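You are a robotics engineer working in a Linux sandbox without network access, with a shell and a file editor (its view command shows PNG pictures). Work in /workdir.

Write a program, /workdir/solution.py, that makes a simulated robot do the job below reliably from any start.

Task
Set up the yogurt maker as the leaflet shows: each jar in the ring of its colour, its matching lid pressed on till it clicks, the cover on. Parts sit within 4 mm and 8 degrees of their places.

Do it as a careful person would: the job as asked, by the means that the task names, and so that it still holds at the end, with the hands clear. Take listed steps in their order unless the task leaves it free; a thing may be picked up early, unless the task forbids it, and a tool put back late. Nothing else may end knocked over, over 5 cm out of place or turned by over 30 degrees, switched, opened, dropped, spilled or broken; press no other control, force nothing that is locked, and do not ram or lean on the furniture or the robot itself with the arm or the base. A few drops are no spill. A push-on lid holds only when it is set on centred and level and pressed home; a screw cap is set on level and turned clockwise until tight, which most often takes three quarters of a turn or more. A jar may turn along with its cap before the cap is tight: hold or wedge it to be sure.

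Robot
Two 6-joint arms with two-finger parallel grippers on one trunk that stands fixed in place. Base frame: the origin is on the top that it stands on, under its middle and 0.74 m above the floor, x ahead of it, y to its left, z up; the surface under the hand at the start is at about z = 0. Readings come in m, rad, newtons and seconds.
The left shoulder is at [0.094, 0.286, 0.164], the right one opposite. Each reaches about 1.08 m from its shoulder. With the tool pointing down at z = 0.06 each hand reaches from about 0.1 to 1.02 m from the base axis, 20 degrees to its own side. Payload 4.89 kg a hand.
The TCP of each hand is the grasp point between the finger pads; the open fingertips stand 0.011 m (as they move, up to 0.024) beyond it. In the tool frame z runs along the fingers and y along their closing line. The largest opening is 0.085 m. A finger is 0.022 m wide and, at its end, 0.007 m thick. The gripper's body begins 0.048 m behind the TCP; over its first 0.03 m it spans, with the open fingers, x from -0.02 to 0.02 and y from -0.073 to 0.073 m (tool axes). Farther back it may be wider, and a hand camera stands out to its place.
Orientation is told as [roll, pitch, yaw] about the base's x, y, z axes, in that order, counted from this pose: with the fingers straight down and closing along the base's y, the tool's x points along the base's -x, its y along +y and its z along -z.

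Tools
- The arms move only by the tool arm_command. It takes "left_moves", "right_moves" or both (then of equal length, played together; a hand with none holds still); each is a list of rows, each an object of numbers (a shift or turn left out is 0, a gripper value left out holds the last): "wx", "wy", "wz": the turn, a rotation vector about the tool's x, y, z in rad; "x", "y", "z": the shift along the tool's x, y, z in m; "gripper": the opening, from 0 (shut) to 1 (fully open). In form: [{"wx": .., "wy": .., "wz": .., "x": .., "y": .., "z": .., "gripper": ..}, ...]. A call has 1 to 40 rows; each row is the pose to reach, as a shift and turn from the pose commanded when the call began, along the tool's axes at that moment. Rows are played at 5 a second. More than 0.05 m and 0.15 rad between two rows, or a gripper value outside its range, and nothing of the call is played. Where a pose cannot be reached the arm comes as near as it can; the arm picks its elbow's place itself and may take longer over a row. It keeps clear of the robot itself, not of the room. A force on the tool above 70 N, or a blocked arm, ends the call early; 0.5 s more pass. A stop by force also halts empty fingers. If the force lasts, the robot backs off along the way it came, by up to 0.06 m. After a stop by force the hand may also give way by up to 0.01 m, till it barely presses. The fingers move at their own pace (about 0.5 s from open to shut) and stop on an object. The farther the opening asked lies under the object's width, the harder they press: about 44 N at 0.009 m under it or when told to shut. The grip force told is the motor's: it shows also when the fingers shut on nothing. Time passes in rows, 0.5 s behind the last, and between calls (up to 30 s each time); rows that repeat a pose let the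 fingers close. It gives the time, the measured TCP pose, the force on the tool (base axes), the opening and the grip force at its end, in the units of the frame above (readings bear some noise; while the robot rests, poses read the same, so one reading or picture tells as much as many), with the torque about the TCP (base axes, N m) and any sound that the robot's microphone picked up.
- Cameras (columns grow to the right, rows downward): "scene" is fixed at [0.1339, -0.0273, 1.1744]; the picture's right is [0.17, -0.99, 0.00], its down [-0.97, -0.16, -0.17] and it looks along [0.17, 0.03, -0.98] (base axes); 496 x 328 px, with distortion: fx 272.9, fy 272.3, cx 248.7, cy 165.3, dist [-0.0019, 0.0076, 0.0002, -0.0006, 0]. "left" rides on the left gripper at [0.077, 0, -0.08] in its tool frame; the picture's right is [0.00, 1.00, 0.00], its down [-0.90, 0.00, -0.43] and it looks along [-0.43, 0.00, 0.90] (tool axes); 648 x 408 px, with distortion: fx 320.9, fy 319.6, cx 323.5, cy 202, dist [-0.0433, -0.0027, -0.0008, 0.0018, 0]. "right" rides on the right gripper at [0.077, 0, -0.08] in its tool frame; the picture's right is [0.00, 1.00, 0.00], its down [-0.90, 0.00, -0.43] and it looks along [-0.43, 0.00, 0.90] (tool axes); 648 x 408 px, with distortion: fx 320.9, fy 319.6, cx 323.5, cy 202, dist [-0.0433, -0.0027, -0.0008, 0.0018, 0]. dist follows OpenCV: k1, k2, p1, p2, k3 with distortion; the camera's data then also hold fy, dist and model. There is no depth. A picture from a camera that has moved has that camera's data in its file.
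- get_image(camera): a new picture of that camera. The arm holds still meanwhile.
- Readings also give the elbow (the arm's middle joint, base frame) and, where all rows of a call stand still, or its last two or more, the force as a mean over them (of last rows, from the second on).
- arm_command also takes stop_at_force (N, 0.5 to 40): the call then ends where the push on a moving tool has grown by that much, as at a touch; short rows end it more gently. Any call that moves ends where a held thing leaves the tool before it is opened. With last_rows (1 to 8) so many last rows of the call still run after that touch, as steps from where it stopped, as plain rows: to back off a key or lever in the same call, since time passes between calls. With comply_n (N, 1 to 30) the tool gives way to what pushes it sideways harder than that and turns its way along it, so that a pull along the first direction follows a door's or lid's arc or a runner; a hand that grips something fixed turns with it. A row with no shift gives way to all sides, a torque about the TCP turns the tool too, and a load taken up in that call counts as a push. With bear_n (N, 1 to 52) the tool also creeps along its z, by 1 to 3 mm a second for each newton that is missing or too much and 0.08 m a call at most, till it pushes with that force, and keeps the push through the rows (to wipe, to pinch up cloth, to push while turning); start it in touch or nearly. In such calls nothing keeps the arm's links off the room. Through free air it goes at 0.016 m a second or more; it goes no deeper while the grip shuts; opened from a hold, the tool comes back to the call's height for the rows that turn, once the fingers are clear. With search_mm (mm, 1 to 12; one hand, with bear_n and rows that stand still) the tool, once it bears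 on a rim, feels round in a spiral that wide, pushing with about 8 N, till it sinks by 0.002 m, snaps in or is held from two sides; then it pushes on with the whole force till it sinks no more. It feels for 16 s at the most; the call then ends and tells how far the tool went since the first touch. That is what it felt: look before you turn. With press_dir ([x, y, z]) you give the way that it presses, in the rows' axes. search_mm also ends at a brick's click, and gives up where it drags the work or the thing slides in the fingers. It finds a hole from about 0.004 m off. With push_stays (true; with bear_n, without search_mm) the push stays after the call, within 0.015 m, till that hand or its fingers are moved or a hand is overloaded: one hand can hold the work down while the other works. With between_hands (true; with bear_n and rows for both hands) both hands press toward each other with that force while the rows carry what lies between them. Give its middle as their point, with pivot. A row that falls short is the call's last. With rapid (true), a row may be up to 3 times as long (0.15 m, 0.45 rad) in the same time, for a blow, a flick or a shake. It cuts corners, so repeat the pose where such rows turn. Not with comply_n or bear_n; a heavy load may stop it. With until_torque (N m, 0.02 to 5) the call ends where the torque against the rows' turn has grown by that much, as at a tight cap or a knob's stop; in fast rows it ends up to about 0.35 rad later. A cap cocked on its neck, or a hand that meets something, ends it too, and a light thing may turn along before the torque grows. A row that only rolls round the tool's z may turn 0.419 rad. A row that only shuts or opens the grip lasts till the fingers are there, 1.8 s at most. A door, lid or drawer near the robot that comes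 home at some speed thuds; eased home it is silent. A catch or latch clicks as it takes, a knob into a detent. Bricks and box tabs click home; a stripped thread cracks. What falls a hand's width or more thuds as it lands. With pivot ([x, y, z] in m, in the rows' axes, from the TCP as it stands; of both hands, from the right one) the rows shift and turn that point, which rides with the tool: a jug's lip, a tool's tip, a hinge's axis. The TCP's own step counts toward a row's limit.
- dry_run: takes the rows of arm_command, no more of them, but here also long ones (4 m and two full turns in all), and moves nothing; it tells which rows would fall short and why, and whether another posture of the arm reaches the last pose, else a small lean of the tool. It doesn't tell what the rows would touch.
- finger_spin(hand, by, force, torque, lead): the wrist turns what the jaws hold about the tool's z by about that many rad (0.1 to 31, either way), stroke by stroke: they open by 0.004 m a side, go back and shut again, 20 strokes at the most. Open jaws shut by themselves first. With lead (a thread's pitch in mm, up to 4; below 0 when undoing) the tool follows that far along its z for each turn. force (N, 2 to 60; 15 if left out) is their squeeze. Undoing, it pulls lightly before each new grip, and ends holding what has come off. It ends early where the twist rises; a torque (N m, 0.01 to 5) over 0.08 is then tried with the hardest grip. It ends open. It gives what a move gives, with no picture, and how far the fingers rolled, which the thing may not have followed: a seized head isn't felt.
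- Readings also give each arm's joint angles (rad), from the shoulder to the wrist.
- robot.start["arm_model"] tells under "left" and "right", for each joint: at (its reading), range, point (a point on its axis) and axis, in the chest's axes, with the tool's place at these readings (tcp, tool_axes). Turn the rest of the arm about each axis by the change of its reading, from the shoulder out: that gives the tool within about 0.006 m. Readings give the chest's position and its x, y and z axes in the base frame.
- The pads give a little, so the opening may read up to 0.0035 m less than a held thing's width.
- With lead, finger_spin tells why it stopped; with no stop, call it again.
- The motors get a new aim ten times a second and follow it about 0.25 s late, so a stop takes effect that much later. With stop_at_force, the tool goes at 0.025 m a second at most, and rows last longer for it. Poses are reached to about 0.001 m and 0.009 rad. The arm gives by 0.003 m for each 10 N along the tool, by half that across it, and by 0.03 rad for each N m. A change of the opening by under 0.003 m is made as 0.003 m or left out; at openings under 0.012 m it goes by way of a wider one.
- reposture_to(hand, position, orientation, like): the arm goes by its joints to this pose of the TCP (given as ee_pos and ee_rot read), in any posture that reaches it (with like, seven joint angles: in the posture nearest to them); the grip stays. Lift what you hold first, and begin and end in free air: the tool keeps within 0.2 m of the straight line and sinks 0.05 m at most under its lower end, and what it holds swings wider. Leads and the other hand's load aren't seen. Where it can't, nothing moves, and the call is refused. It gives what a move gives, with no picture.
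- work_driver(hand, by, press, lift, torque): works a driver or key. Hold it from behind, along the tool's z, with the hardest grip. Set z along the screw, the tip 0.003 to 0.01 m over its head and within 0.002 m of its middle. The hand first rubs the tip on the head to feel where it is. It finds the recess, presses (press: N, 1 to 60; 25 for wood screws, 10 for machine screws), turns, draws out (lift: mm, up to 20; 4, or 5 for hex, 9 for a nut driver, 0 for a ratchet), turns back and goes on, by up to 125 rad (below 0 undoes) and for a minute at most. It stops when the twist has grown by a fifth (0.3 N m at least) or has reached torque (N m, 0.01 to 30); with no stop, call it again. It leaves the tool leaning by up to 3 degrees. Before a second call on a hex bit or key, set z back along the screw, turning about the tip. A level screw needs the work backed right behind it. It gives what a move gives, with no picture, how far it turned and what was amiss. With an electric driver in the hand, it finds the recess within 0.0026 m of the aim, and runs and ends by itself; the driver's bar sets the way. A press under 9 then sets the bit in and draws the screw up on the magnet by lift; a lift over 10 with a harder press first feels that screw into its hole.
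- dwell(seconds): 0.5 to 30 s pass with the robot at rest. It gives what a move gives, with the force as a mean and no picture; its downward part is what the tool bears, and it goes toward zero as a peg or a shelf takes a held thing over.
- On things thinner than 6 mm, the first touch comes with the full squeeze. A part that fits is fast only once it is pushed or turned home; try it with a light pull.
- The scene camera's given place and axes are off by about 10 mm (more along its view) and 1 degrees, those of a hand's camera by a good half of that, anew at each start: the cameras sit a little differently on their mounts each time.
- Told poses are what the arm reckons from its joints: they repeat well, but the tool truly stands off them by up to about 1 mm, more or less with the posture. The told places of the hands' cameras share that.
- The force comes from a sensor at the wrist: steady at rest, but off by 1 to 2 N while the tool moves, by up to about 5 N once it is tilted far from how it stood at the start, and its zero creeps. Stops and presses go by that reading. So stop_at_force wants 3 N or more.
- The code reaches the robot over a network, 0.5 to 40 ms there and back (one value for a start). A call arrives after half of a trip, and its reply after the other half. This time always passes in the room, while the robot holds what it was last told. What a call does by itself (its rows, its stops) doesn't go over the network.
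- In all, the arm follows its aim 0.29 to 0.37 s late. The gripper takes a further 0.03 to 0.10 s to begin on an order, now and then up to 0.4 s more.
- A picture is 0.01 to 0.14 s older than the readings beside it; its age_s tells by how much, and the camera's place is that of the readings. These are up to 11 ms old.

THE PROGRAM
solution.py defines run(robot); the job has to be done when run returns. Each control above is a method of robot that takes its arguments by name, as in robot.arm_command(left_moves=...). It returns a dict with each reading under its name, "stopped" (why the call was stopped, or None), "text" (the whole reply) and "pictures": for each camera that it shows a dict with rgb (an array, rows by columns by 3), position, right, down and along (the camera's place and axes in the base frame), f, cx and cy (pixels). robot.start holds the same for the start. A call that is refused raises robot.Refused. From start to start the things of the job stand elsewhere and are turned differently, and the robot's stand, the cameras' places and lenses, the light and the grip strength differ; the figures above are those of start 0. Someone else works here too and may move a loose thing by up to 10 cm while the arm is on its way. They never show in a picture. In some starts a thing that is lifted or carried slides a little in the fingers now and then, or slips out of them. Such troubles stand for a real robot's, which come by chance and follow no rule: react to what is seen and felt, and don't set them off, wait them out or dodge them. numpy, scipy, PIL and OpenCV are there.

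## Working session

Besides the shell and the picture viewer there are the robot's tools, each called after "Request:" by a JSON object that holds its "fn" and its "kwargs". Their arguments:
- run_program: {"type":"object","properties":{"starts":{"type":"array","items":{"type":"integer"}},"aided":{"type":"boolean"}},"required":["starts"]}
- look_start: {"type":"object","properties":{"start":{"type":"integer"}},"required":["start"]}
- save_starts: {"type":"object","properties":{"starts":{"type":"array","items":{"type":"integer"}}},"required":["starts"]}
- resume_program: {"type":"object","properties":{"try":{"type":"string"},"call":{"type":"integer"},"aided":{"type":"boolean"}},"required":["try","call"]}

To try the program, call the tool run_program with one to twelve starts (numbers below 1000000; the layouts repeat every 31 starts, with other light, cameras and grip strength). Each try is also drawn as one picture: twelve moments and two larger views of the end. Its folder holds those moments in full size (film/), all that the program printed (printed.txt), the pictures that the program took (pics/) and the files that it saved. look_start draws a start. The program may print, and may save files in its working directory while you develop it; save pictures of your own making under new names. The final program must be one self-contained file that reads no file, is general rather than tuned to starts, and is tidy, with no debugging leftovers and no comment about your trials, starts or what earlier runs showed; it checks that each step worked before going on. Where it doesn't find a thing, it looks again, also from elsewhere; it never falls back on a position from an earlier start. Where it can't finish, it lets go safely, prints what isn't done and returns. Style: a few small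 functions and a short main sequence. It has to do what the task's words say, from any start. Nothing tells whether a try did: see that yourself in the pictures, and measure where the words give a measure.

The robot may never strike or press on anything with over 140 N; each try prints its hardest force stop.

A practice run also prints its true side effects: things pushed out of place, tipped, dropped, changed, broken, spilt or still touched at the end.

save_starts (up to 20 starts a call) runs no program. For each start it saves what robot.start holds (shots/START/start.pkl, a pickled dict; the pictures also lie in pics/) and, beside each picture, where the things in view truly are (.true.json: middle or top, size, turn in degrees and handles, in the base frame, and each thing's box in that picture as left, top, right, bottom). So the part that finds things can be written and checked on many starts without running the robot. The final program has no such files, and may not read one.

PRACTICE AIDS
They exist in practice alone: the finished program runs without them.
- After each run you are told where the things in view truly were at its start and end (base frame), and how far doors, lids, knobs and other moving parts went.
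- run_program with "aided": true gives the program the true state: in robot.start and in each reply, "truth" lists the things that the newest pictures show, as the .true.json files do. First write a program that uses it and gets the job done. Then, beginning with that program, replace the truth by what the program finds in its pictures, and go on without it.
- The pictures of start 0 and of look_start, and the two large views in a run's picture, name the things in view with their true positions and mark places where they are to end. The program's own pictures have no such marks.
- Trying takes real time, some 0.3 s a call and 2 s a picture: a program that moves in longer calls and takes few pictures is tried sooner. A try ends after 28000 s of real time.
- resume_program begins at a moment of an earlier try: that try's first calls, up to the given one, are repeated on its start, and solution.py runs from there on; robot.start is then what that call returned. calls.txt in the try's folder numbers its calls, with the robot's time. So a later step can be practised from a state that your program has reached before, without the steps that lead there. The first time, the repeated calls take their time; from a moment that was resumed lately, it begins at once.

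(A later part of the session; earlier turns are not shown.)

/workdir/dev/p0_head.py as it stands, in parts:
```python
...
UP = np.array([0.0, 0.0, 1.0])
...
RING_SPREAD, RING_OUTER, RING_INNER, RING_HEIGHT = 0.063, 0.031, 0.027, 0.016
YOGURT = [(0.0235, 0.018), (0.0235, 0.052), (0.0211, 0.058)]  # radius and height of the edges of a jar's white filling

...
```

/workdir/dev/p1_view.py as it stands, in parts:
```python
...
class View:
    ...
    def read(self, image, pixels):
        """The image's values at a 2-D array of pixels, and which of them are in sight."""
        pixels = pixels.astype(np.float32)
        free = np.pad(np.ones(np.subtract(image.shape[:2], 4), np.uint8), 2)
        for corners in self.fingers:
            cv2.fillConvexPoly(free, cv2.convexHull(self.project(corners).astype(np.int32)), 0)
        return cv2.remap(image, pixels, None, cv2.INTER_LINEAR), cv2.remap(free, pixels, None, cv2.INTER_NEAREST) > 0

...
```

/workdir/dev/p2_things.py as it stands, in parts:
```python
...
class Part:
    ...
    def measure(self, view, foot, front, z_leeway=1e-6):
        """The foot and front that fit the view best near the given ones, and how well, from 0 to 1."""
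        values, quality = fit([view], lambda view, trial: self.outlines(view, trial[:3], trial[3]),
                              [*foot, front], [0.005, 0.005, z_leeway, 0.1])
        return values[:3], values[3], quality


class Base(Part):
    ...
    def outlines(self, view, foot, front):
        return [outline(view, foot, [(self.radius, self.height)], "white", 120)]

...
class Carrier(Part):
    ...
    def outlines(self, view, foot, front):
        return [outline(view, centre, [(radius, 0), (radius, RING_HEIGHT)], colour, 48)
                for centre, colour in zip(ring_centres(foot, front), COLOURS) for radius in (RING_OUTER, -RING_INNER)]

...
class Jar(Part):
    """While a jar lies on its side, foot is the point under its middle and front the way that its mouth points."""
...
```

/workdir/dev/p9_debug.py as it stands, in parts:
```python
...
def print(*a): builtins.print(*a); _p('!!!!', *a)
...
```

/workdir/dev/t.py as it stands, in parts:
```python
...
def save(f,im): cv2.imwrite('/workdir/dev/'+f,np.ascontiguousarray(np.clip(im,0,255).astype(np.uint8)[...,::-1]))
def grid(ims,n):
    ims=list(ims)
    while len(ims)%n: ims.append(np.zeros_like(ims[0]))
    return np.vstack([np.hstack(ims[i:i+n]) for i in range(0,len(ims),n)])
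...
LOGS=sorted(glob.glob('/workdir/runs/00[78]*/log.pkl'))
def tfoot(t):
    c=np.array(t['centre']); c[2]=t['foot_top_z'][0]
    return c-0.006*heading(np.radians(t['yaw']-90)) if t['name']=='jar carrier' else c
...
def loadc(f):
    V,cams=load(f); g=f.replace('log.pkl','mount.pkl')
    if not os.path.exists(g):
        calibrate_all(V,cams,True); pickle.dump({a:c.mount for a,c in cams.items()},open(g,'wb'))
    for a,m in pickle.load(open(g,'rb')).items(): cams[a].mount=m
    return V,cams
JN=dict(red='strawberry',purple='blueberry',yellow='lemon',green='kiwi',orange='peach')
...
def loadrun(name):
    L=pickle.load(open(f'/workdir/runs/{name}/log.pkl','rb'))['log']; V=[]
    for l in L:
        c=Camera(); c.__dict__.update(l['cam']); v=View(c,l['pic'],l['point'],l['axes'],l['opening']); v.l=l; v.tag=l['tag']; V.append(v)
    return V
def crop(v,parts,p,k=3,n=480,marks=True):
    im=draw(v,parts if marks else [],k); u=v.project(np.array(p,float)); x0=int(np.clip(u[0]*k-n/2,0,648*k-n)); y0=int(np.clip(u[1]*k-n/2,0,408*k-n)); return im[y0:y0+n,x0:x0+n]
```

```bash
cd /workdir; cat dev/p4_job.py
```

```text
# ---------------------------------------------------------------- the table, and where things are on it

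SURVEY = [(0.37, 0.40, 0.44, 0, 0.42), (0.30, 0.10, 0.46, 0, 0.44), (0.28, -0.24, 0.34, 0, 0.44)]  # for the left arm
SECOND_SURVEY = [(0.17, 0.12, 0.30, -0.8, 0.5), (0.45, -0.05, 0.36, 0, 0.3), (0.33, 0.58, 0.34, 0.6, 0.5)]
CAMERA_POLE = (0, 0, 0, 0.05, 0.13)
YAWS, LEANS = np.arange(16) * np.pi / 8, (0, 0.15, 0.3, 0.45, -0.15, -0.3)


class Bench:
    """The two arms, of which one works at a time, and what they know of the parts."""

    def __init__(self, robot):
        self.arms = [Arm(robot, "right"), Arm(robot, "left")]
        self.base, self.carrier, self.cover = Base(), Carrier(), Cover()
        self.jars, self.lids = [Jar(colour) for colour in COLOURS], [Lid(colour) for colour in COLOURS]
        self.parts = [self.carrier, *self.jars, *self.lids, self.cover]
        self.back = 0.0

    def use(self, arm):
        for other in self.arms:
            if other is not arm:
                other.park()
        arm.wake()
        self.arm = arm
        return arm

    def posts(self, *but):
        things = [part for part in [self.base, *self.parts] if part.foot is not None and part not in but]
        feet = [(*arm.foot[:2], 0, 0.08, 0.22) for arm in self.arms]
        return np.array([post for thing in things for post in thing.posts()] + feet + [CAMERA_POLE])

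    def strain(self, arm, pose, opening, posts, back=0.0):
        """The cost of a pose: it grows as room and reach get scarce, and is infinite where they are lacking."""
        ease = min(arm.ease(pose), arm.ease(raised(pose, max(pose[2], CLEAR_Z + 0.06))))
        room = clearance(pose, opening, posts, max(back, self.back)) if ease > 0 else 0
        if room < 0.001:
            return np.inf
        return 40 * max(0, 0.012 - room) + 20 * max(0, 0.035 - ease) + 0.02 * abs(arm.to_polar(pose)[3])

    def views_from(self, arm, poses):
        self.use(arm)
        return [arm.look() for pose in poses if arm.ease(pose) > 0 and arm.travel(pose)]

    def tour(self, arm, poses):
        return self.views_from(arm, [np.multiply(pose, [1, arm.side, 1, arm.side, 1]) for pose in poses])

    def views_round_base(self, arm, turn=0.0):
        """Pictures of the base from four sides, each a little off its middle."""
        poses, posts = [], self.posts()
        pan = arm.to_polar(pose_at(self.base.foot, 0))[0]
        for k, yaw in enumerate(pan + turn + np.array([-2.3, -0.77, 0.77, 2.3])):
            aside = 0.05 * (-1) ** k * heading(yaw + np.pi / 2) + 0.18 * UP
            choices = [pose_at(self.base.foot - off * heading(yaw) + aside, yaw) for off in (0.11, 0.08, 0.05)]
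            poses += [pose for pose in choices if self.strain(arm, pose, FULL_OPENING, posts) < 0.5][:1]
        return self.views_from(arm, poses)

    def view_over(self, point, height):
        """A picture straight down on the point, the camera at this height."""
        poses = [pose_at(point * [1, 1, 0] + height * UP - tool_axes(yaw, LOOKING_DOWN) @ CAMERA_IN_HAND, yaw, LOOKING_DOWN)
                 for yaw in YAWS]
        posts = self.posts()
        choices = [(self.strain(arm, pose, FULL_OPENING, posts) + 0.3 * (arm is not self.arm), arm, pose)
                   for arm in self.arms for pose in poses]
        for cost, arm, pose in sorted(choices, key=lambda choice: choice[0])[:6]:
            views = self.views_from(arm, [pose]) if cost < np.inf else []
            if views:
                return views
        return []

    def calibrate(self, arm):
        views = self.tour(arm, SURVEY)
        arm.camera.balance(views)
        for turn in (0.0, 0.5, -0.5):
            self.base.find(views)
            if self.base.foot is not None:
                self.back = self.base.foot[0] + BASE_RADIUS + 0.045
                close = self.views_round_base(arm, turn)
                self.base.foot, quality = arm.camera.calibrate(views + close, self.base)
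                if quality > 0.6 and len(close) > 2:
                    return views + close
            views = self.tour(arm, SECOND_SURVEY + SURVEY)
        raise Trouble("the base was not found")

    def survey(self):
        views = [view for arm in self.arms for view in self.calibrate(arm)]
        for arm, turn in zip(self.arms[::-1] * 2, (0.75, 0.75, -0.5, -0.5)):
            if self.base.find_label(views):
                break
            views += self.views_round_base(arm, turn)
        if not self.base.find_label(views):
            raise Trouble("the base's label was not found")
        self.locate(views)
        for arm in self.arms[::-1]:
            if any(part.foot is None for part in self.parts):
                views += self.tour(arm, SECOND_SURVEY)
                self.locate(views)

    def find_base_again(self):
        views = self.calibrate(self.arm)
        if not self.base.find_label(views):
            raise Trouble("the base's label was not found")
        if self.carrier.placed:
            self.carrier.foot, self.carrier.front, _ = self.carrier.spot(views, BASE_FLOOR)
        for part in self.parts:
            if part.placed:
                part.foot = self.seat_of(part)

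    def locate(self, views):
        """Notes where the parts that these views show are now; the others keep their places."""
        if not views:
            return
        for part in [self.carrier, *self.lids, self.cover]:
            if not part.placed:
                foot, front, score = part.spot(views)
                if score > 0.72:
                    part.foot, part.front = foot, front
        jars = [jar for jar in self.jars if not jar.placed]
        feet = standing_jars(views, apart(TABLE, self.base.foot) > BASE_RADIUS + 0.02) if jars else []
        if feet:
            shown = [fruit_shown(views, foot) for foot in feet]
            match = np.array([[fruits[COLOURS.index(jar.colour)] + 0.25 * (jar.foot is not None and apart(jar.foot, foot) < 0.012)
                               for foot, fruits in zip(feet, shown)] for jar in jars])
            for j, f in zip(*linear_sum_assignment(-match)):
                if match[j, f] > max(0.15, 0.6 * shown[f].max()):
                    jars[j].foot, jars[j].lying = feet[f], False

    def search(self, part, near):
        """Looks for a part that is not where it was: from above its last place, from the side, then everywhere."""
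        places = [] if near is None else [near, near + [0.1, 0, 0]]
        looks = [lambda place=place: self.view_over(place, 0.36) for place in places]
        looks += [lambda arm=arm, poses=poses: self.tour(arm, poses)
                  for poses in (SURVEY, SECOND_SURVEY) for arm in sorted(self.arms, key=lambda arm: arm is not self.arm)]
        part.foot = None
        for look in looks:
            views = look()
            self.locate(views)
            if part.foot is None and isinstance(part, Jar) and views:
                foot, front, score = part.spot_lying(views)
                if score > 0.55 and all(apart(foot, post) > post[3] for post in self.posts()):
                    part.foot, part.front, part.lying = foot, front, True
            if part.foot is not None:
                return
        raise Trouble("it was not found")

    def seat_of(self, part):
        """Where the part's foot belongs, by the latest sight of the base and the carrier."""
        if part.colour:
            place = ring_centres(self.carrier.foot, self.carrier.front)[COLOURS.index(part.colour)]
        else:
            place = self.base.foot
        return np.r_[place[:2], part.seat_z]

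    def sight_base(self, view):
        """Measures the base, and the carrier in it, anew from where the hand is now."""
        foot, _, quality = self.base.measure(view, self.base.foot, 0.0)
        if quality < 0.3:
            return False
        self.base.foot = foot
        if self.carrier.placed:
            hub, front, quality = self.carrier.measure(view, foot + BASE_FLOOR * UP, self.carrier.front)
            if quality > 0.12 and apart(hub, foot) < 0.003:
                self.carrier.foot, self.carrier.front = hub, front
        return True


# ---------------------------------------------------------------- handling the parts

def grip_point(part, foot, lean):
    return foot + (part.grip_height + 0.011 * abs(np.sin(lean))) * UP


def seat_poses(bench, part, yaw, lean):
    """The poses in which a part that is taken with this yaw and lean can be set into its seat."""
    if isinstance(part, Carrier):
        yaws = [yaw + bench.base.front - part.front]
    elif part.colour:
        x, y, _ = bench.seat_of(part) - bench.base.foot
        yaws = np.arctan2(y, x) + np.array([0, 0.3, -0.3, np.pi, np.pi + 0.3, np.pi - 0.3])
    else:
        yaws = YAWS
    return [pose_at(grip_point(part, bench.seat_of(part), lean), yaw, lean) for yaw in yaws]


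def seat_posts(bench, part):
    return bench.posts(part, *[jar for jar in bench.jars if jar.colour == part.colour])


def plan_grasp(bench, part):
    """The arm, pose and opening with which the part is taken and seated most easily."""
    posts, in_seat = bench.posts(part), seat_posts(bench, part)
    choices = []
    for arm, lean, yaw, margin in product(bench.arms, LEANS, YAWS, (0.016, 0.008)):
        pose = pose_at(grip_point(part, part.foot, lean), yaw, lean)
        cost = bench.strain(arm, pose, part.width + margin, posts, part.foot[0] + part.radius)
        cost += 2 * abs(lean) + 0.2 * (lean < 0) + 0.3 * (arm is not bench.arm) + 0.3 * (margin < 0.01)
        choices.append((cost + part.grudge(arm, pose), arm, pose, part.width + margin))
    best = (np.inf,)
    for cost, arm, pose, opening in sorted(choices, key=lambda choice: choice[0]):
        if cost >= best[0]:
            break
        cost += min(bench.strain(arm, seat, part.width + 0.012, in_seat) for seat in seat_poses(bench, part, *pose[3:]))
        best = min(best, (cost, arm, pose, opening), key=lambda choice: choice[0])
    if best[0] == np.inf:
        raise Trouble("no hand can get at it")
    return best[1:]


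def go_above(bench, part, arm, pose, opening, z):
    """Brings the open hand over a grasp, and makes sure that the arm can go down to it."""
    if not (bench.use(arm).travel(raised(pose, z), opening) and arm.can_reach(pose)):
        part.failed_grasps.append((arm, pose))
        raise Trouble("the arm cannot reach it that way")


def take(arm, part, pose, width):
    """Lowers the hand round the part, grips it and lifts it clear of everything."""
    arm.move(raised(pose, arm.point[2]))
    if not arm.move(pose, step=0.005, stop_at_force=8):
        part.failed_grasps.append((arm, pose))
        raise Trouble("the hand was stopped on its way down")
    arm.settle(pose)
    arm.grip(0)
    if not arm.holds(width):
        raise Trouble("the fingers missed it")
    arm.load = pose, width
    carry(arm, raised(pose, CLEAR_Z + pose[2] - part.foot[2] + 0.01 * part.lying))


def carry(arm, *goals):
    arrived = arm.move(*goals, step=0.03)
    if not arrived:
        arm.grip(0)
    if not arm.holds(arm.load[1]):
        raise Trouble("it slipped out of the fingers")
    if not arrived:
        raise Trouble("the arm could not carry it there")


def let_go(arm):
    """Opens the fingers just enough, rises over the parts and opens them fully."""
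    arm.load = None
    arm.grip(arm.opening + 0.012)
    arm.move(raised(arm.pose, max(arm.point[2] + 0.04, CLEAR_Z + 0.05)))
    arm.grip(FULL_OPENING)


def pick_up(bench, part):
    """Takes the part after a close look; returns its foot in the tool's axes and its front against the hand's yaw."""
    for _ in range(3):
        arm, pose, opening = plan_grasp(bench, part)
        planned = part.foot
        go_above(bench, part, arm, pose, opening, part.foot[2] + part.height + 0.05)
        view = arm.look()
        if part.foot[2] < 0.005:
            bench.locate([view])
        part.foot, part.front, quality = part.measure(view, part.foot, part.front)
        if quality < 0.45:
            raise Trouble("it is not where it was")
        pose[:2] = part.foot[:2]
        if apart(part.foot, planned) < 0.01 and bench.strain(arm, pose, opening, bench.posts(part), pose[0] + part.radius) < np.inf:
            take(arm, part, pose, part.width)
            return (part.foot - pose[:3]) @ tool_axes(*pose[3:]), part.front - pose[3]
    raise Trouble("it does not stay in one place")


def measure_held(arm, part, view, offset, turn):
    """The held part's offset and turn as the view shows them, for it may have slid in the fingers."""
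    slides = [arm.axes @ (offset + [x, 0, z]) for x, z in ((0, 0), (0, 0.005), (0, 0.011), (0.006, 0), (-0.006, 0))]
    foot, front, quality = max((part.measure(view, arm.point + slide, arm.pose[3] + turn, 0.005) for slide in slides),
                               key=lambda found: found[2])
    seen = (foot - arm.point) @ arm.axes
    if quality < 0.45 or abs(seen[1]) > 0.004 or not -0.004 < seen[2] - offset[2] < 0.025:
        return offset, turn
    return seen, front - arm.pose[3]


def insert(bench, part, offset, turn):
    """Carries the held part over its seat, aims by a picture of both and lowers it in, feeling for the way."""
    arm, posts = bench.arm, seat_posts(bench, part)
    choices = seat_poses(bench, part, part.front - turn, arm.pose[4])
    pose = min(choices, key=lambda pose: bench.strain(arm, pose, part.width + 0.012, posts))
    high = CLEAR_Z + pose[2] - part.seat_z
    arm.heard = ""
    for _ in range(3):
        carry(arm, raised(arm.pose, high), raised(pose, high) + np.r_[0.025 * heading(pose[3]), 0, 0] * bool(part.colour))
        view = arm.look()
        if not bench.sight_base(view):
            raise BaseMoved("the base is not where it was")
        offset, turn = measure_held(arm, part, view, offset, turn)
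        yaw = bench.base.front - turn if isinstance(part, Carrier) else pose[3]
        pose = pose_at(bench.seat_of(part) - tool_axes(yaw, pose[4]) @ offset, yaw, pose[4])
        above = raised(pose, pose[2] + part.lead + 0.012)
        carry(arm, raised(pose, high), above)
        arm.settle(above)
        arm.feel_down(pose[2] - 0.006)
        if arm.holds(part.width) and arm.point[2] > pose[2] + 0.004:
            arm.press(10, search_mm=4)
        if not arm.holds(part.width):
            raise Trouble("it slipped out of the fingers")
        if arm.point[2] < pose[2] + 0.0045:
            part.foot, part.front = bench.seat_of(part), yaw + turn
            return
    raise Trouble("it does not go in")


def snap_on(bench, lid):
    """Presses the lid, which sits on its jar, till it clicks: first in the grip, then with the fingertips."""
    arm = bench.arm
    if "snap" not in arm.heard:
        arm.press(28, rows=8)
    let_go(arm)
    for force in (38, 52):
        if "snap" not in arm.heard:
            above = pose_at(lid.foot + (lid.height + tip_length(0) + 0.008) * UP, arm.pose[3])
            arm.grip(0)
            arm.move(raised(above, arm.point[2]), above)
            arm.feel_down(above[2] - 0.015)
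            arm.press(force, rows=12)
            arm.move(raised(arm.pose, CLEAR_Z + 0.05))
            arm.grip(FULL_OPENING)


def check_seated(bench, part):
    view = bench.arm.look()
    bench.sight_base(view)
    seat = bench.seat_of(part)
    foot, front, quality = part.measure(view, seat, bench.base.front, 1e-6 if part.colour else 0.005)
    if quality < 0.4:
        raise Trouble("it is not seen in its seat")
    part.foot, part.front = foot, front
    if apart(foot, seat) > 0.003 or abs(foot[2] - seat[2]) > 0.003:
        raise Trouble("it does not sit right")
    if isinstance(part, Lid) and "snap" not in bench.arm.heard:
        raise Trouble("it has not clicked")
    part.placed = True


def true_carrier(bench):
    """Turns the carrier on its peg till the red ring faces the label."""
    carrier = bench.carrier
    for _ in range(4):
        error = wrap(bench.base.front - carrier.front)
        if abs(error) < 0.035:
            return
        arm, pose, opening = plan_grasp(bench, carrier)
        go_above(bench, carrier, arm, pose, opening, CLEAR_Z + 0.035)
        if arm.move(pose, step=0.005, stop_at_force=8):
            arm.grip(0)
            arm.move(pose + [0, 0, 0, error, 0])
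            carrier.front += error
        let_go(arm)
        bench.sight_base(arm.look())
    raise Trouble("the carrier does not face the label")


def free_places(bench, part):
    """Spots on the table with room round them, the nearest first."""
    spots, posts = TABLE[130:280:15, 120:630:15].reshape(-1, 3), bench.posts(part)
    room = (apart(spots, posts[:, None]) - posts[:, 3:4]).min(0)
    order = np.argsort(apart(spots, part.foot) - 3 * np.minimum(room, 0.1))
    return [spots[i] for i in order if room[i] > 0.05 and spots[i][0] < bench.back - 0.05][:25]


def tipping_poses(foot, front):
    """Grasps on a lying jar from its mouth's side, each with the lean that brings the jar upright."""
    point = foot + 0.011 * heading(front) + 0.029 * UP
    return [(pose_at(point, front, lean), lean - np.pi / 2) for lean in (0.96, 0.83)] + [(pose_at(point, front + np.pi, -0.61), 0.96)]


def stand_up(bench, jar):
    """Sets a lying jar upright; where there is no room for that, first lays it down where there is."""
    for view in bench.view_over(jar.foot, 0.25):
        foot, front, score = jar.spot_lying([view])
        if score < 0.5 or apart(foot, jar.foot) > 0.05:
            raise Trouble("it has rolled away")
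        jar.foot, jar.front, _ = jar.measure(view, foot, front)
    posts, places = bench.posts(jar), free_places(bench, jar)

    def cheapest(choices):
        return min(choices, key=lambda choice: choice[0], default=(np.inf,) * 5)

    def strain(arm, pose, width=jar.width):
        return bench.strain(arm, pose, width + 0.016, posts) + jar.grudge(arm, pose)

    cost, arm, grasp, lean, width = cheapest((strain(arm, pose), arm, pose, lean, jar.width) for arm in bench.arms
                                             for pose, lean in tipping_poses(jar.foot, jar.front))
    if cost < 0.8:
        release = [pose_at(place + 0.044 * UP, yaw, lean) for place in places for yaw in YAWS]
        cost, release = cheapest((strain(arm, pose) + apart(pose, grasp), pose) for pose in release)[:2]
    if cost >= 0.8 + 0.5:
        grasps = [(pose_at(jar.foot + 0.029 * UP, jar.front + k * np.pi / 2, lean), (jar.width, jar.height)[k % 2])
                  for k in range(4) for lean in (0, 0.3, -0.3)]
        cost, arm, grasp, width = cheapest((strain(arm, pose, width) + abs(pose[4]) + width, arm, pose, width)
                                           for arm in bench.arms for pose, width in grasps)[:4]
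        if cost < np.inf:
            cost, release = cheapest(
                (strain(arm, pose, width) + min(strain(arm, tip) for tip, _ in tipping_poses(place, front)), pose)
                for place in places for front in YAWS[::2]
                for pose in [pose_at(place + 0.029 * UP, grasp[3] + front - jar.front, grasp[4])])[:2]
    if cost == np.inf:
        raise Trouble("no hand can get at it")
    go_above(bench, jar, arm, grasp, width + 0.016, 0.11)
    take(arm, jar, grasp, width)
    carry(arm, raised(release, arm.point[2] + 0.01), raised(release, release[2] + 0.025))
    arm.feel_down(release[2] - 0.012, force=4)
    let_go(arm)
    bench.search(jar, release[:3])


def put_back(arm):
    """Sets what the hand still holds down where it was taken, and lifts the open hand over the parts."""
    if arm.load is not None and arm.holds(arm.load[1]):
        home = arm.load[0]
        high = max(arm.point[2], CLEAR_Z + home[2])
        arm.move(raised(arm.pose, high), raised(home, high), raised(home, home[2] + 0.025))
        arm.feel_down(home[2] - 0.004)
    if arm.opening < FULL_OPENING - 0.003:
        let_go(arm)


# ---------------------------------------------------------------- the job

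def install(bench, part, lost):
    if lost or part.foot is None:
        bench.search(part, part.foot)
    for _ in range(3):
        if part.lying:
            stand_up(bench, part)
    if part.lying:
        raise Trouble("it does not stay upright")
    insert(bench, part, *pick_up(bench, part))
    if isinstance(part, Lid):
        snap_on(bench, part)
    else:
        let_go(bench.arm)
    check_seated(bench, part)


def install_all(bench, parts):
    """Installs the parts, those on the working arm's side first; one that makes trouble goes to the back of the line."""
    line = sorted(parts, key=lambda part: 0 if part.foot is None else -bench.arm.side * part.foot[1])
    failures = dict.fromkeys(parts, 0)
    while line:
        part = line.pop(0)
        in_base = part.foot is not None and part.foot[2] > 0.005
        try:
            install(bench, part, lost=failures[part] > 0 and not in_base)
        except Trouble as trouble:
            print(f"{part.name}: {trouble}")
            failures[part] += 1
            put_back(bench.arm)
            if failures[part] == 7:
                raise
            if isinstance(trouble, BaseMoved):
                bench.find_base_again()
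            line.insert(0 if failures[part] < 3 else len(line), part)


def run(robot):
    bench = Bench(robot)
    try:
        bench.survey()
        for parts in ([bench.carrier], bench.jars):
            install_all(bench, parts)
            true_carrier(bench)
        install_all(bench, bench.lids)
        install_all(bench, [bench.cover])
        print("The yogurt maker is set up.")
    except (Trouble, robot.Refused) as trouble:
        left = [part.name for part in bench.parts if not part.placed]
        print(f"Stopped: {trouble}. Not in place: {', '.join(left) or 'nothing'}.")
        put_back(bench.arm)
    bench.arm.park()
```

```bash
cd /workdir; cat dev/p9_debug.py dev/t.py; ls runs 2>/dev/null; ls -d */ */*/ | head -80
```

```text
# ======== development only
import pickle, builtins, time as _t, traceback
np.set_printoptions(suppress=True, linewidth=220)
_f = open('log.txt', 'w'); _V = []; _T = {}
def _p(*a): builtins.print(*a, file=_f, flush=True)
def print(*a): builtins.print(*a); _p('!!!!', *a)
_read = Arm.read
def _r(self, reply):
    _read(self, reply)
    ex = {k: (v[:70] if isinstance(v, str) else v) for k, v in reply.items() if k not in self.robot.start and 'joints allow' not in k and k not in ('truth', 'stops so far') and 'mean force' not in k}
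    if reply.get('stopped'): ex['stopped'] = reply['stopped'][:60]
    _p(f"{reply['time']:.1f} {self.name[0]} {'<'.join(x.name for x in traceback.extract_stack()[-3:-7:-1] if x.name not in ('w','move','play'))}", np.round(self.pose, 4), 'F', reply[self.name + '_force'], 'op', self.opening, ex or '')
Arm.read = _r
_look = Arm.look
def _l(self):
    v = _look(self)
    tag = '<'.join(x.name for x in traceback.extract_stack()[-2:-7:-1] if x.name not in ('w', '<listcomp>', '<lambda>'))
    _V.append(dict(tag=tag, arm=self.name, pic=v.picture, point=self.point, axes=self.axes, opening=self.opening, cam=self.camera.__dict__, truth=[]))
    _p('  PIC', len(_V) - 1, tag)
    return v
Arm.look = _l
def _fmt(r):
    if isinstance(r, (tuple, list)): return '(' + ' '.join(_fmt(x) for x in r) + ')'
    if isinstance(r, (np.ndarray, float, np.floating)): return str(np.round(r, 4))
    return getattr(r, 'name', None) or (str(r) if isinstance(r, (bool, int, str, np.bool_, type(None))) else '.')
def _wrap(owner, name, quiet=False):
    f = getattr(owner, name) if not isinstance(owner, dict) else owner[name]
    def w(*a, **k):
        r = f(*a, **k)
        if not (quiet and any(x.name == 'measure_held' for x in traceback.extract_stack()[-4:])):
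            _p('  ', name, _fmt([x for x in a if not isinstance(x, (View, Bench, list))]), '->', _fmt(r))
        return r
    owner.__setitem__(name, w) if isinstance(owner, dict) else setattr(owner, name, w)
for n in ('plan_grasp', 'measure_held'): _wrap(globals(), n)
_wrap(Part, 'measure', True); _wrap(Camera, 'calibrate'); _wrap(Base, 'find_label'); _wrap(Jar, 'spot_lying'); _wrap(Arm, 'can_reach')
_loc = Bench.locate
def _lo(self, views):
    _loc(self, views); _p('   located', ' '.join(f"{p.name}={None if p.foot is None else np.round(p.foot[:2] * 1000).astype(int)}" for p in self.parts if not p.placed), 'label', round(np.degrees(self.base.front), 1))
Bench.locate = _lo
_run = run
def run(robot):
    try: _run(robot)
    finally: pickle.dump(dict(log=_V), open('log.pkl', 'wb'))
import pickle,glob,time,sys
src=''.join(open('/workdir/dev/'+f).read() for f in ('p0_head.py','p1_view.py','p2_things.py'))
exec(src)
np.set_printoptions(suppress=True,linewidth=200,precision=2)
def save(f,im): cv2.imwrite('/workdir/dev/'+f,np.ascontiguousarray(np.clip(im,0,255).astype(np.uint8)[...,::-1]))
def grid(ims,n):
    ims=list(ims)
    while len(ims)%n: ims.append(np.zeros_like(ims[0]))
    return np.vstack([np.hstack(ims[i:i+n]) for i in range(0,len(ims),n)])
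def load(f):
    D=pickle.load(open(f,'rb')); L=D['log'] if isinstance(D,dict) else D
    cams=dict(left=Camera(),right=Camera()); V=[]
    for l in L:
        v=View(cams[l['arm']],l['pic'],l['point'],l['axes'],l['opening']); v.l=l; v.tag=l['tag']; v.arm=l['arm']; v.name=l.get('name'); v.T={t['name']:t for t in l['truth']}; V.append(v)
    for a,c in cams.items():
        px=[]
        for v in V:
            if v.arm==a and v.tag=='survey':
                col,seen=v.read(v.rgb,v.project(TABLE[110:320:2,100:650:2])); px.append(col[seen])
        c.gain=TABLE_COLOUR/np.median(np.vstack(px),0)
    return V,cams
LOGS=sorted(glob.glob('/workdir/runs/00[78]*/log.pkl'))
def tfoot(t):
    c=np.array(t['centre']); c[2]=t['foot_top_z'][0]
    return c-0.006*heading(np.radians(t['yaw']-90)) if t['name']=='jar carrier' else c
def draw(v,parts,k=2):
    im=cv2.resize(np.clip(v.rgb,0,255).astype(np.uint8),None,fx=k,fy=k,interpolation=cv2.INTER_CUBIC)
    for P in parts:
        for u in (v.project(P[0])+0.5)*k-0.5: cv2.circle(im,tuple(int(round(x)) for x in u),1,(0,0,255),-1)
    return im
def calibrate_all(V,cams,verbose=False):
    B={}
    for a,c in cams.items():
        S=[v for v in V if v.arm==a and v.tag=='survey']; C=[v for v in V if v.arm==a and v.tag=='calib']
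        votes=sum(cv2.dilate(np.max([rim_votes(v,'white',BASE_HEIGHT+dz,BASE_RADIUS) for dz in (-0.016,0,0.016)],0),np.ones((7,7))) for v in S)
        p,s=peak(cv2.GaussianBlur(votes,(0,0),2))
        def model(v,x):
            c.mount=x[2:]
            return [outline(v,np.r_[x[:2],0],[(BASE_RADIUS,BASE_HEIGHT)],'white',120)]
        x,q=fit(S+C,model,np.r_[p[:2],np.zeros(6)],np.r_[0.02,0.02,[0.005]*3,[0.012]*3],(20,14,10,5,2.5,2.5))
        c.mount=x[2:]; B[a]=x[:2]
        for v in S+C: v.cues={}
        if verbose:
            b=tfoot(S[1].T['yogurt maker base']); s2=(votes*(apart(TABLE,p)>0.05)).max()
            print(a,round(float(s),2),round(float(s2),2),round(1000*float(apart(p,b))),(x[:2]-b[:2])*1000,x[2:5]*1000,np.degrees(x[5:]),round(q,2))
    return B
import os
def loadc(f):
    V,cams=load(f); g=f.replace('log.pkl','mount.pkl')
    if not os.path.exists(g):
        calibrate_all(V,cams,True); pickle.dump({a:c.mount for a,c in cams.items()},open(g,'wb'))
    for a,m in pickle.load(open(g,'rb')).items(): cams[a].mount=m
    return V,cams
JN=dict(red='strawberry',purple='blueberry',yellow='lemon',green='kiwi',orange='peach')
def tname(p): return dict(Base='yogurt maker base',Carrier='jar carrier',Cover='dome cover',Lid=p.colour+' jar lid',Jar=JN.get(p.colour,'')+' yogurt jar')[type(p).__name__]
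def loadrun(name):
    L=pickle.load(open(f'/workdir/runs/{name}/log.pkl','rb'))['log']; V=[]
    for l in L:
        c=Camera(); c.__dict__.update(l['cam']); v=View(c,l['pic'],l['point'],l['axes'],l['opening']); v.l=l; v.tag=l['tag']; V.append(v)
    return V
def crop(v,parts,p,k=3,n=480,marks=True):
    im=draw(v,parts if marks else [],k); u=v.project(np.array(p,float)); x0=int(np.clip(u[0]*k-n/2,0,648*k-n)); y0=int(np.clip(u[1]*k-n/2,0,408*k-n)); return im[y0:y0+n,x0:x0+n]
002_start1
004_start0
005_start0
006_start0
007_start1
007_start2
007_start22
007_start8
008_start0
008_start11
008_start20
008_start29
008_start3
008_start6
009_start0
009_start11
dev/
pics/
runs/
runs/002_start1/
runs/004_start0/
runs/005_start0/
runs/006_start0/
runs/007_start1/
runs/007_start2/
runs/007_start22/
runs/007_start8/
runs/008_start0/
runs/008_start11/
runs/008_start20/
runs/008_start29/
runs/008_start3/
runs/008_start6/
runs/009_start0/
runs/009_start11/
shots/
shots/0/
shots/1/
shots/10/
shots/11/
shots/12/
shots/13/
shots/14/
shots/15/
shots/16/
shots/17/
shots/18/
shots/19/
shots/2/
shots/20/
shots/21/
shots/22/
shots/23/
shots/24/
shots/25/
shots/26/
shots/27/
shots/28/
shots/29/
shots/3/
shots/30/
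shots/4/
shots/5/
shots/6/
shots/7/
shots/8/
shots/9/
start0/
start0/pics/
```

```bash
cd /workdir/dev; sed -i 's/^YOGURT = \[(0.0235, 0.018), (0.0235, 0.052), (0.0211, 0.058)\]/YOGURT = [(0.024, 0.0183), (0.024, 0.052), (0.0211, 0.058)]/' p0_head.py; cat t9.py; python3 - <<'E'
exec(open('/workdir/dev/t.py').read())
V,c=loadc(LOGS[5])
print(LOGS[5]); print([(i,v.tag,v.name) for i,v in enumerate(V)])
for n in ('009_start0','009_start11'):
    V=loadrun(n); print([(i,v.tag) for i,v in enumerate(V)])
E
```

```text
from t import *
ims=[]; j=Jar('red')
for run,i,p in (('009_start0',20,[0.2016,0.3622,0]),('009_start11',36,[0.4311,-0.1519,0.026]),('009_start11',35,None),('009_start11',38,None)):
    v=loadrun(run)[i]
    p=np.array(p) if p else v.l['point']-0.045*UP
    ims.append(crop(v,j.outlines(v,p,0),p+0.05*UP))
    ims.append(crop(v,j.outlines(v,p,0),p+0.05*UP,marks=False))
save('a.png',grid(ims,4))
/workdir/runs/008_start11/log.pkl
[(0, 'survey', None), (1, 'survey', None), (2, 'survey', None), (3, 'calib', None), (4, 'calib', None), (5, 'calib', None), (6, 'calib', None), (7, 'survey', None), (8, 'survey', None), (9, 'survey', None), (10, 'calib', None), (11, 'calib', None), (12, 'calib', None), (13, 'calib', None), (14, 'hover', 'jar carrier'), (15, 'held table', 'jar carrier'), (16, 'over', 'jar carrier'), (17, 'done', 'jar carrier'), (18, 'hover', 'lemon yogurt jar'), (19, 'held table', 'lemon yogurt jar'), (20, 'over', 'lemon yogurt jar'), (21, 'done', 'lemon yogurt jar'), (22, 'hover', 'strawberry yogurt jar'), (23, 'held table', 'strawberry yogurt jar'), (24, 'over', 'strawberry yogurt jar'), (25, 'done', 'strawberry yogurt jar'), (26, 'hover', 'kiwi yogurt jar'), (27, 'held table', 'kiwi yogurt jar'), (28, 'over', 'kiwi yogurt jar'), (29, 'done', 'kiwi yogurt jar'),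 (30, 'hover', 'peach yogurt jar'), (31, 'held table', 'peach yogurt jar'), (32, 'lost', 'peach yogurt jar'), (33, 'hover', 'blueberry yogurt jar'), (34, 'held table', 'blueberry yogurt jar'), (35, 'over', 'blueberry yogurt jar'), (36, 'done', 'blueberry yogurt jar'), (37, 'hover', 'purple jar lid'), (38, 'held table', 'purple jar lid'), (39, 'lost', 'purple jar lid'), (40, 'hover', 'purple jar lid'), (41, 'held table', 'purple jar lid'), (42, 'over', 'purple jar lid'), (43, 'done', 'purple jar lid'), (44, 'hover', 'yellow jar lid'), (45, 'held table', 'yellow jar lid'), (46, 'over', 'yellow jar lid'), (47, 'done', 'yellow jar lid'), (48, 'hover', 'red jar lid'), (49, 'held table', 'red jar lid'), (50, 'over', 'red jar lid'), (51, 'done', 'red jar lid'), (52, 'hover', 'green jar lid'), (53, 'held table', 'green jar lid'), (54, 'over', 'green jar lid'), (55, 'done', 'green jar lid'), (56, 'hover', 'dome cover'), (57, 'held table', 'dome cover'), (58, 'over', 'dome cover'), (59, 'done', 'dome cover')]
[(0, 'views_from<tour<calibrate<survey<run'), (1, 'views_from<tour<calibrate<survey<run'), (2, 'views_from<tour<calibrate<survey<run'), (3, 'views_from<views_round_base<calibrate<survey<run'), (4, 'views_from<views_round_base<calibrate<survey<run'), (5, 'views_from<views_round_base<calibrate<survey<run'), (6, 'views_from<views_round_base<calibrate<survey<run'), (7, 'views_from<tour<calibrate<survey<run'), (8, 'views_from<tour<calibrate<survey<run'), (9, 'views_from<tour<calibrate<survey<run'), (10, 'views_from<views_round_base<calibrate<survey<run'), (11, 'views_from<views_round_base<calibrate<survey<run'), (12, 'views_from<views_round_base<calibrate<survey<run'), (13, 'views_from<views_round_base<calibrate<survey<run'), (14, 'pick_up<install<install_all<run<run'), (15, 'insert<install<install_all<run<run'),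 (16, 'check_seated<install<install_all<run<run'), (17, 'pick_up<install<install_all<run<run'), (18, 'insert<install<install_all<run<run'), (19, 'check_seated<install<install_all<run<run'), (20, 'pick_up<install<install_all<run<run'), (21, 'views_from<view_over<search<install'), (22, 'views_from<view_over<search<install'), (23, 'pick_up<install<install_all<run<run'), (24, 'views_from<view_over<search<install'), (25, 'views_from<view_over<search<install'), (26, 'pick_up<install<install_all<run<run'), (27, 'pick_up<install<install_all<run<run'), (28, 'insert<install<install_all<run<run'), (29, 'check_seated<install<install_all<run<run'), (30, 'pick_up<install<install_all<run<run'), (31, 'insert<install<install_all<run<run'), (32, 'check_seated<install<install_all<run<run'), (33, 'pick_up<install<install_all<run<run'), (34, 'insert<install<install_all<run<run'), (35, 'check_seated<install<install_all<run<run'), (36, 'views_from<view_over<search<install'), (37, 'views_from<view_over<search<install'), (38, 'pick_up<install<install_all<run<run'), (39, 'views_from<view_over<search<install'), (40, 'views_from<view_over<search<install'), (41, 'pick_up<install<install_all<run<run'), (42, 'views_from<view_over<search<install'), (43, 'views_from<view_over<search<install'), (44, 'pick_up<install<install_all<run<run'), (45, 'views_from<view_over<search<install'), (46, 'views_from<view_over<search<install'), (47, 'pick_up<install<install_all<run<run')]
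[(0, 'views_from<tour<calibrate<survey<run'), (1, 'views_from<tour<calibrate<survey<run'), (2, 'views_from<tour<calibrate<survey<run'), (3, 'views_from<views_round_base<calibrate<survey<run'), (4, 'views_from<views_round_base<calibrate<survey<run'), (5, 'views_from<views_round_base<calibrate<survey<run'), (6, 'views_from<views_round_base<calibrate<survey<run'), (7, 'views_from<tour<calibrate<survey<run'), (8, 'views_from<tour<calibrate<survey<run'), (9, 'views_from<tour<calibrate<survey<run'), (10, 'views_from<views_round_base<calibrate<survey<run'), (11, 'views_from<views_round_base<calibrate<survey<run'), (12, 'views_from<views_round_base<calibrate<survey<run'), (13, 'views_from<views_round_base<calibrate<survey<run'), (14, 'pick_up<install<install_all<run<run'), (15, 'insert<install<install_all<run<run'), (16, 'check_seated<install<install_all<run<run'), (17, 'pick_up<install<install_all<run<run'), (18, 'insert<install<install_all<run<run'), (19, 'check_seated<install<install_all<run<run'), (20, 'pick_up<install<install_all<run<run'), (21, 'insert<install<install_all<run<run'), (22, 'check_seated<install<install_all<run<run'), (23, 'pick_up<install<install_all<run<run'), (24, 'insert<install<install_all<run<run'), (25, 'check_seated<install<install_all<run<run'), (26, 'pick_up<install<install_all<run<run'), (27, 'views_from<view_over<search<install'), (28, 'views_from<view_over<stand_up<install<install_all'), (29, 'views_from<view_over<search<stand_up'), (30, 'views_from<view_over<search<stand_up'), (31, 'views_from<tour<search<stand_up'), (32, 'views_from<tour<search<stand_up'), (33, 'views_from<tour<search<stand_up'), (34, 'pick_up<install<install_all<run<run'), (35, 'insert<install<install_all<run<run'), (36, 'check_seated<install<install_all<run<run'), (37, 'pick_up<install<install_all<run<run'),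 (38, 'insert<install<install_all<run<run'), (39, 'check_seated<install<install_all<run<run'), (40, 'pick_up<install<install_all<run<run'), (41, 'insert<install<install_all<run<run'), (42, 'check_seated<install<install_all<run<run'), (43, 'pick_up<install<install_all<run<run'), (44, 'insert<install<install_all<run<run'), (45, 'check_seated<install<install_all<run<run'), (46, 'pick_up<install<install_all<run<run'), (47, 'insert<install<install_all<run<run'), (48, 'check_seated<install<install_all<run<run'), (49, 'pick_up<install<install_all<run<run'), (50, 'insert<install<install_all<run<run'), (51, 'check_seated<install<install_all<run<run'), (52, 'pick_up<install<install_all<run<run'), (53, 'insert<install<install_all<run<run'), (54, 'check_seated<install<install_all<run<run'), (55, 'pick_up<install<install_all<run<run'), (56, 'insert<install<install_all<run<run'), (57, 'check_seated<install<install_all<run<run'), (58, 'pick_up<install<install_all<run<run'), (59, 'insert<install<install_all<run<run'), (60, 'check_seated<install<install_all<run<run')]
```

```bash
cd /workdir/dev; cat > t10.py <<'E'
from t import *
rng=np.random.default_rng(0)
R={}
for f in LOGS:
    V,c=loadc(f)
    for v in V:
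        if v.name and 'yogurt jar' in v.name and v.tag in('hover','over','done') and v.name in v.T:
            t=v.T[v.name]; ft=tfoot(t)
            if abs(t['foot_top_z'][1]-t['foot_top_z'][0]-0.066)>0.004: continue
            j=Jar([k for k in JN if JN[k] in v.name][0])
            g=ft+np.r_[rng.normal(0,0.0015,2),0]
            if v.tag=='over':
                g=g+[0,0,rng.normal(0,0.002)]
                p,_,q=j.measure(v,g,0,0.005); e=(p-ft)@v.l['axes']
            else:
                p,_,q=j.measure(v,g,0); e=(p-ft)@v.l['axes']
            R.setdefault(v.tag,[]).append(np.r_[e*1000,q])
for k,r in R.items():
    r=np.array(r); print(k,len(r),'mean',r.mean(0),'sd',r.std(0),'max',np.abs(r).max(0),'q',np.sort(r[:,3])[:8])
j=Jar('red')
for run,i,p in (('009_start0',20,[0.2016,0.3622,0]),('009_start0',23,[0.2016,0.3622,0]),('009_start0',26,[0.2016,0.3622,0]),('009_start11',36,[0.4311,-0.1519,0.026]),('009_start11',35,None),('009_start11',38,None)):
    v=loadrun(run)[i]
    p0=np.array(p) if p else v.l['point']-0.045*UP
    r=j.measure(v,p0,0,1e-6 if p else 0.005); print(run,i,(r[0]-p0)@v.l['axes']*1000,r[2])
E
python3 t10.py
```

```text
hover 30 mean [-0.8   0.46 -0.    0.75] sd [0.67 0.65 0.   0.07] max [2.01 1.57 0.01 0.86] q [0.58 0.6  0.64 0.65 0.67 0.68 0.68 0.69]
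over 28 mean [-1.12  0.42  0.11  0.81] sd [1.54 0.6  1.14 0.09] max [8.33 1.43 5.38 0.93] q [0.55 0.67 0.68 0.73 0.73 0.75 0.75 0.76]
done 28 mean [0.56 0.38 0.   0.57] sd [1.72 0.58 0.01 0.06] max [4.26 1.53 0.02 0.76] q [0.33 0.53 0.53 0.53 0.54 0.54 0.54 0.54]
009_start0 20 [-0.08  0.    0.  ] 0.7916666666666666
009_start0 23 [-0.16  0.02  0.  ] 0.8055555555555556
009_start0 26 [-0.15  0.   -0.  ] 0.8194444444444444
009_start11 36 [-0.05 -0.04  0.  ] 0.6805555555555556
009_start11 35 [ 0.11  0.45 -0.59] 0.8363636363636363
009_start11 38 [-3.49 -0.5   3.69] 0.72
```

```bash
cd /workdir/dev; cat > t10.py <<'E'
from t import *
rng=np.random.default_rng(0)
ims=[]
for f in LOGS:
    V,c=loadc(f)
    for i,v in enumerate(V):
        if v.name and 'yogurt jar' in v.name and v.tag in('over','done') and v.name in v.T:
            t=v.T[v.name]; ft=tfoot(t)
            if abs(t['foot_top_z'][1]-t['foot_top_z'][0]-0.066)>0.004: continue
            j=Jar([k for k in JN if JN[k] in v.name][0])
            g=ft
            p,_,q=j.measure(v,g,0,0.005 if v.tag=='over' else 1e-6); e=(p-ft)@v.l['axes']*1000
            print(f[14:-8],i,v.tag,v.name[:6],e,round(q,2),'held',(ft-v.l['point'])@v.l['axes']*1000, t['foot_top_z'],t.get('tilt'))
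            if np.abs(e).max()>2.8: ims.append(crop(v,j.outlines(v,ft,0),ft+0.04*UP,n=400))
v=loadrun('009_start11')[38]; p0=v.l['point']-0.045*UP; ims.append(crop(v,j.outlines(v,p0,0),p0+0.04*UP,n=400))
save('a.png',grid(ims[-8:],4))
E
python3 t10.py
```

```text
008_start0 20 over peach  [-1.57 -0.04 -0.78] 0.75 held [-0.63  0.16 45.2 ] [0.072, 0.139] 0
008_start0 21 done peach  [-1.34 -0.66  0.01] 0.57 held [  0.04   1.45 143.59] [0.026, 0.092] 0
008_start0 24 over strawb [-1.43 -0.64 -0.23] 0.73 held [-0.2  -0.11 45.4 ] [0.071, 0.137] 0
008_start0 25 done strawb [-0.95 -0.65 -0.01] 0.56 held [ -1.18  -0.68 144.1 ] [0.026, 0.092] 0
008_start0 31 over kiwi y [-0.37 -0.9   0.32] 0.87 held [-0.54  0.43 44.4 ] [0.073, 0.139] 0
008_start0 32 done kiwi y [ 0.35 -1.06  0.  ] 0.61 held [ -1.16   0.75 143.39] [0.026, 0.092] 0
008_start0 35 over lemon  [-1.59  0.59 -0.65] 0.88 held [-2.37 -0.29 51.88] [0.064, 0.132] 2
008_start0 36 done lemon  [ 3.82 -0.44  0.02] 0.51 held [ -3.32   0.36 144.38] [0.026, 0.092] 0
008_start11 20 over lemon  [-0.65  0.96  0.19] 0.8 held [-0.78 -0.59 45.3 ] [0.072, 0.138] 0
008_start11 21 done lemon  [-0.93  0.74  0.01] 0.61 held [  0.62  -0.57 144.  ] [0.026, 0.092] 0
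008_start11 24 over strawb [-0.71  0.38 -0.2 ] 0.85 held [-2.43  0.31 54.9 ] [0.061, 0.128] 1
008_start11 25 done strawb [-0.23 -0.19 -0.  ] 0.58 held [ -3.64   1.89 143.97] [0.026, 0.092] 0
008_start11 28 over kiwi y [-0.72  0.5  -0.03] 0.84 held [ 1.23  0.61 45.1 ] [0.071, 0.138] 0
008_start11 29 done kiwi y [0.09 0.31 0.  ] 0.56 held [  0.8    0.25 144.  ] [0.026, 0.092] 0
008_start11 35 over bluebe [-0.7   0.54  0.49] 0.89 held [ 0.79  0.22 44.3 ] [0.073, 0.139] 0
008_start11 36 done bluebe [-0.77  0.17 -0.  ] 0.53 held [  0.56   1.62 143.79] [0.026, 0.092] 0
008_start20 20 over kiwi y [ 0.47  0.55 -0.55] 0.8 held [-0.91 -0.26 49.2 ] [0.068, 0.136] 2
008_start20 21 done kiwi y [ 0.66  1.21 -0.  ] 0.6 held [ -1.3    0.25 144.5 ] [0.026, 0.092] 0
008_start20 24 over peach  [-1.07  1.34 -0.12] 0.75 held [-0.15 -0.08 45.1 ] [0.072, 0.138] 0
008_start20 25 done peach  [-0.75  1.47 -0.  ] 0.6 held [ -0.17  -0.72 144.1 ] [0.026, 0.092] 0
008_start20 28 over lemon  [-0.57 -0.04  0.37] 0.77 held [-0.03 -0.3  44.5 ] [0.073, 0.139] 0
008_start20 29 done lemon  [-0.23 -0.01  0.  ] 0.54 held [  0.27  -0.29 144.1 ] [0.026, 0.092] 0
008_start20 32 over bluebe [-0.43  1.44 -1.49] 0.66 held [ 0.28 -0.02 51.4 ] [0.065, 0.134] 3
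008_start20 33 done bluebe [-0.12  0.93 -0.  ] 0.6 held [  0.95   0.67 143.8 ] [0.026, 0.092] 0
008_start20 36 over strawb [-0.12 -0.55  0.08] 0.55 held [ 0.18  0.88 45.6 ] [0.072, 0.139] 1
008_start20 37 done strawb [-0.27 -0.32  0.  ] 0.57 held [  1.62   0.89 143.99] [0.026, 0.092] 0
008_start29 19 over bluebe [0.3  0.75 0.2 ] 0.93 held [-1.15 -0.13 45.49] [0.069, 0.136] 0
008_start29 20 done bluebe [0.42 0.77 0.  ] 0.61 held [ -1.32  -0.22 143.5 ] [0.026, 0.092] 0
008_start29 23 over strawb [-1.67  0.72  0.13] 0.8 held [-0.03  0.25 45.3 ] [0.072, 0.138] 0
008_start29 24 done strawb [-1.29  1.37  0.01] 0.76 held [ -0.25  -0.81 144.  ] [0.026, 0.092] 0
008_start29 27 over lemon  [-1.07  0.64 -0.02] 0.82 held [ 0.1   0.51 45.6 ] [0.069, 0.136] 0
008_start29 28 done lemon  [-1.22  0.96  0.01] 0.61 held [  1.73  -0.36 143.99] [0.026, 0.092] 0
008_start29 31 over peach  [-0.93  1.15  0.44] 0.76 held [ 0.22  0.26 43.9 ] [0.074, 0.14] 0
008_start29 32 done peach  [-0.51  0.85  0.  ] 0.57 held [  0.4   -0.05 144.  ] [0.026, 0.092] 0
008_start29 35 over kiwi y [-1.55  0.95  0.26] 0.93 held [-0.11 -0.39 45.2 ] [0.07, 0.136] 0
008_start29 36 done kiwi y [-0.82  0.47  0.  ] 0.74 held [ -0.25   0.02 143.5 ] [0.026, 0.092] 0
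008_start3 19 over strawb [-1.89  0.19  0.57] 0.8 held [ 0.13  0.5  44.9 ] [0.071, 0.137] 0
008_start3 20 done strawb [-0.52  0.65 -0.  ] 0.53 held [ -1.52   0.63 144.29] [0.026, 0.092] 0
008_start3 23 over bluebe [-1.42  0.11  0.36] 0.83 held [ 1.02 -0.09 45.2 ] [0.073, 0.139] 0
008_start3 24 done bluebe [-0.95 -0.21 -0.  ] 0.6 held [  0.94   0.92 144.3 ] [0.026, 0.092] 0
008_start3 27 over lemon  [-0.41  0.29 -0.39] 0.9 held [ 0.4  -0.17 45.  ] [0.073, 0.14] 0
008_start3 28 done lemon  [ 2.86 -0.01  0.02] 0.56 held [ -0.25   0.91 144.3 ] [0.026, 0.092] 0
008_start3 31 over kiwi y [-1.    0.57 -0.33] 0.81 held [-1.02  0.35 45.3 ] [0.072, 0.139] 0
008_start3 32 done kiwi y [2.16 0.57 0.01] 0.57 held [ -0.84   0.28 143.9 ] [0.026, 0.092] 0
008_start3 35 over peach  [-2.07  0.27 -0.21] 0.86 held [ 0.22  0.69 45.1 ] [0.072, 0.138] 0
008_start3 36 done peach  [-1.97  0.31 -0.  ] 0.58 held [  0.32   0.92 144.3 ] [0.026, 0.092] 0
008_start6 20 over kiwi y [-0.94  0.85 -0.3 ] 0.88 held [ 0.72  0.2  45.6 ] [0.07, 0.137] 0
008_start6 21 done kiwi y [-0.74  1.11  0.  ] 0.65 held [  1.13  -0.58 143.5 ] [0.026, 0.092] 0
008_start6 24 over bluebe [ 0.49  0.39 -0.04] 0.91 held [-0.51 -0.3  50.  ] [0.066, 0.133] 1
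008_start6 25 done bluebe [-0.11 -0.26 -0.  ] 0.61 held [ -0.27  -0.12 143.6 ] [0.026, 0.092] 0
008_start6 28 over strawb [-0.8   1.35  0.39] 0.81 held [ 0.54 -0.73 45.1 ] [0.071, 0.137] 0
008_start6 29 done strawb [-0.07  0.89 -0.  ] 0.56 held [ -0.34   0.4  143.5 ] [0.026, 0.092] 0
008_start6 32 over peach  [-5.12  0.46  3.39] 0.54 held [ 0.91 -0.02 44.5 ] [0.073, 0.139] 0
008_start6 33 done peach  [ 0.05  0.04 -0.  ] 0.56 held [  0.77  -0.76 143.7 ] [0.026, 0.092] 0
008_start6 36 over lemon  [-0.82 -0.71 -1.51] 0.92 held [-0.24 -0.14 52.1 ] [0.063, 0.132] 3
008_start6 37 done lemon  [-0.7  -0.35 -0.  ] 0.58 held [  0.41  -0.02 143.7 ] [0.026, 0.092] 0
```

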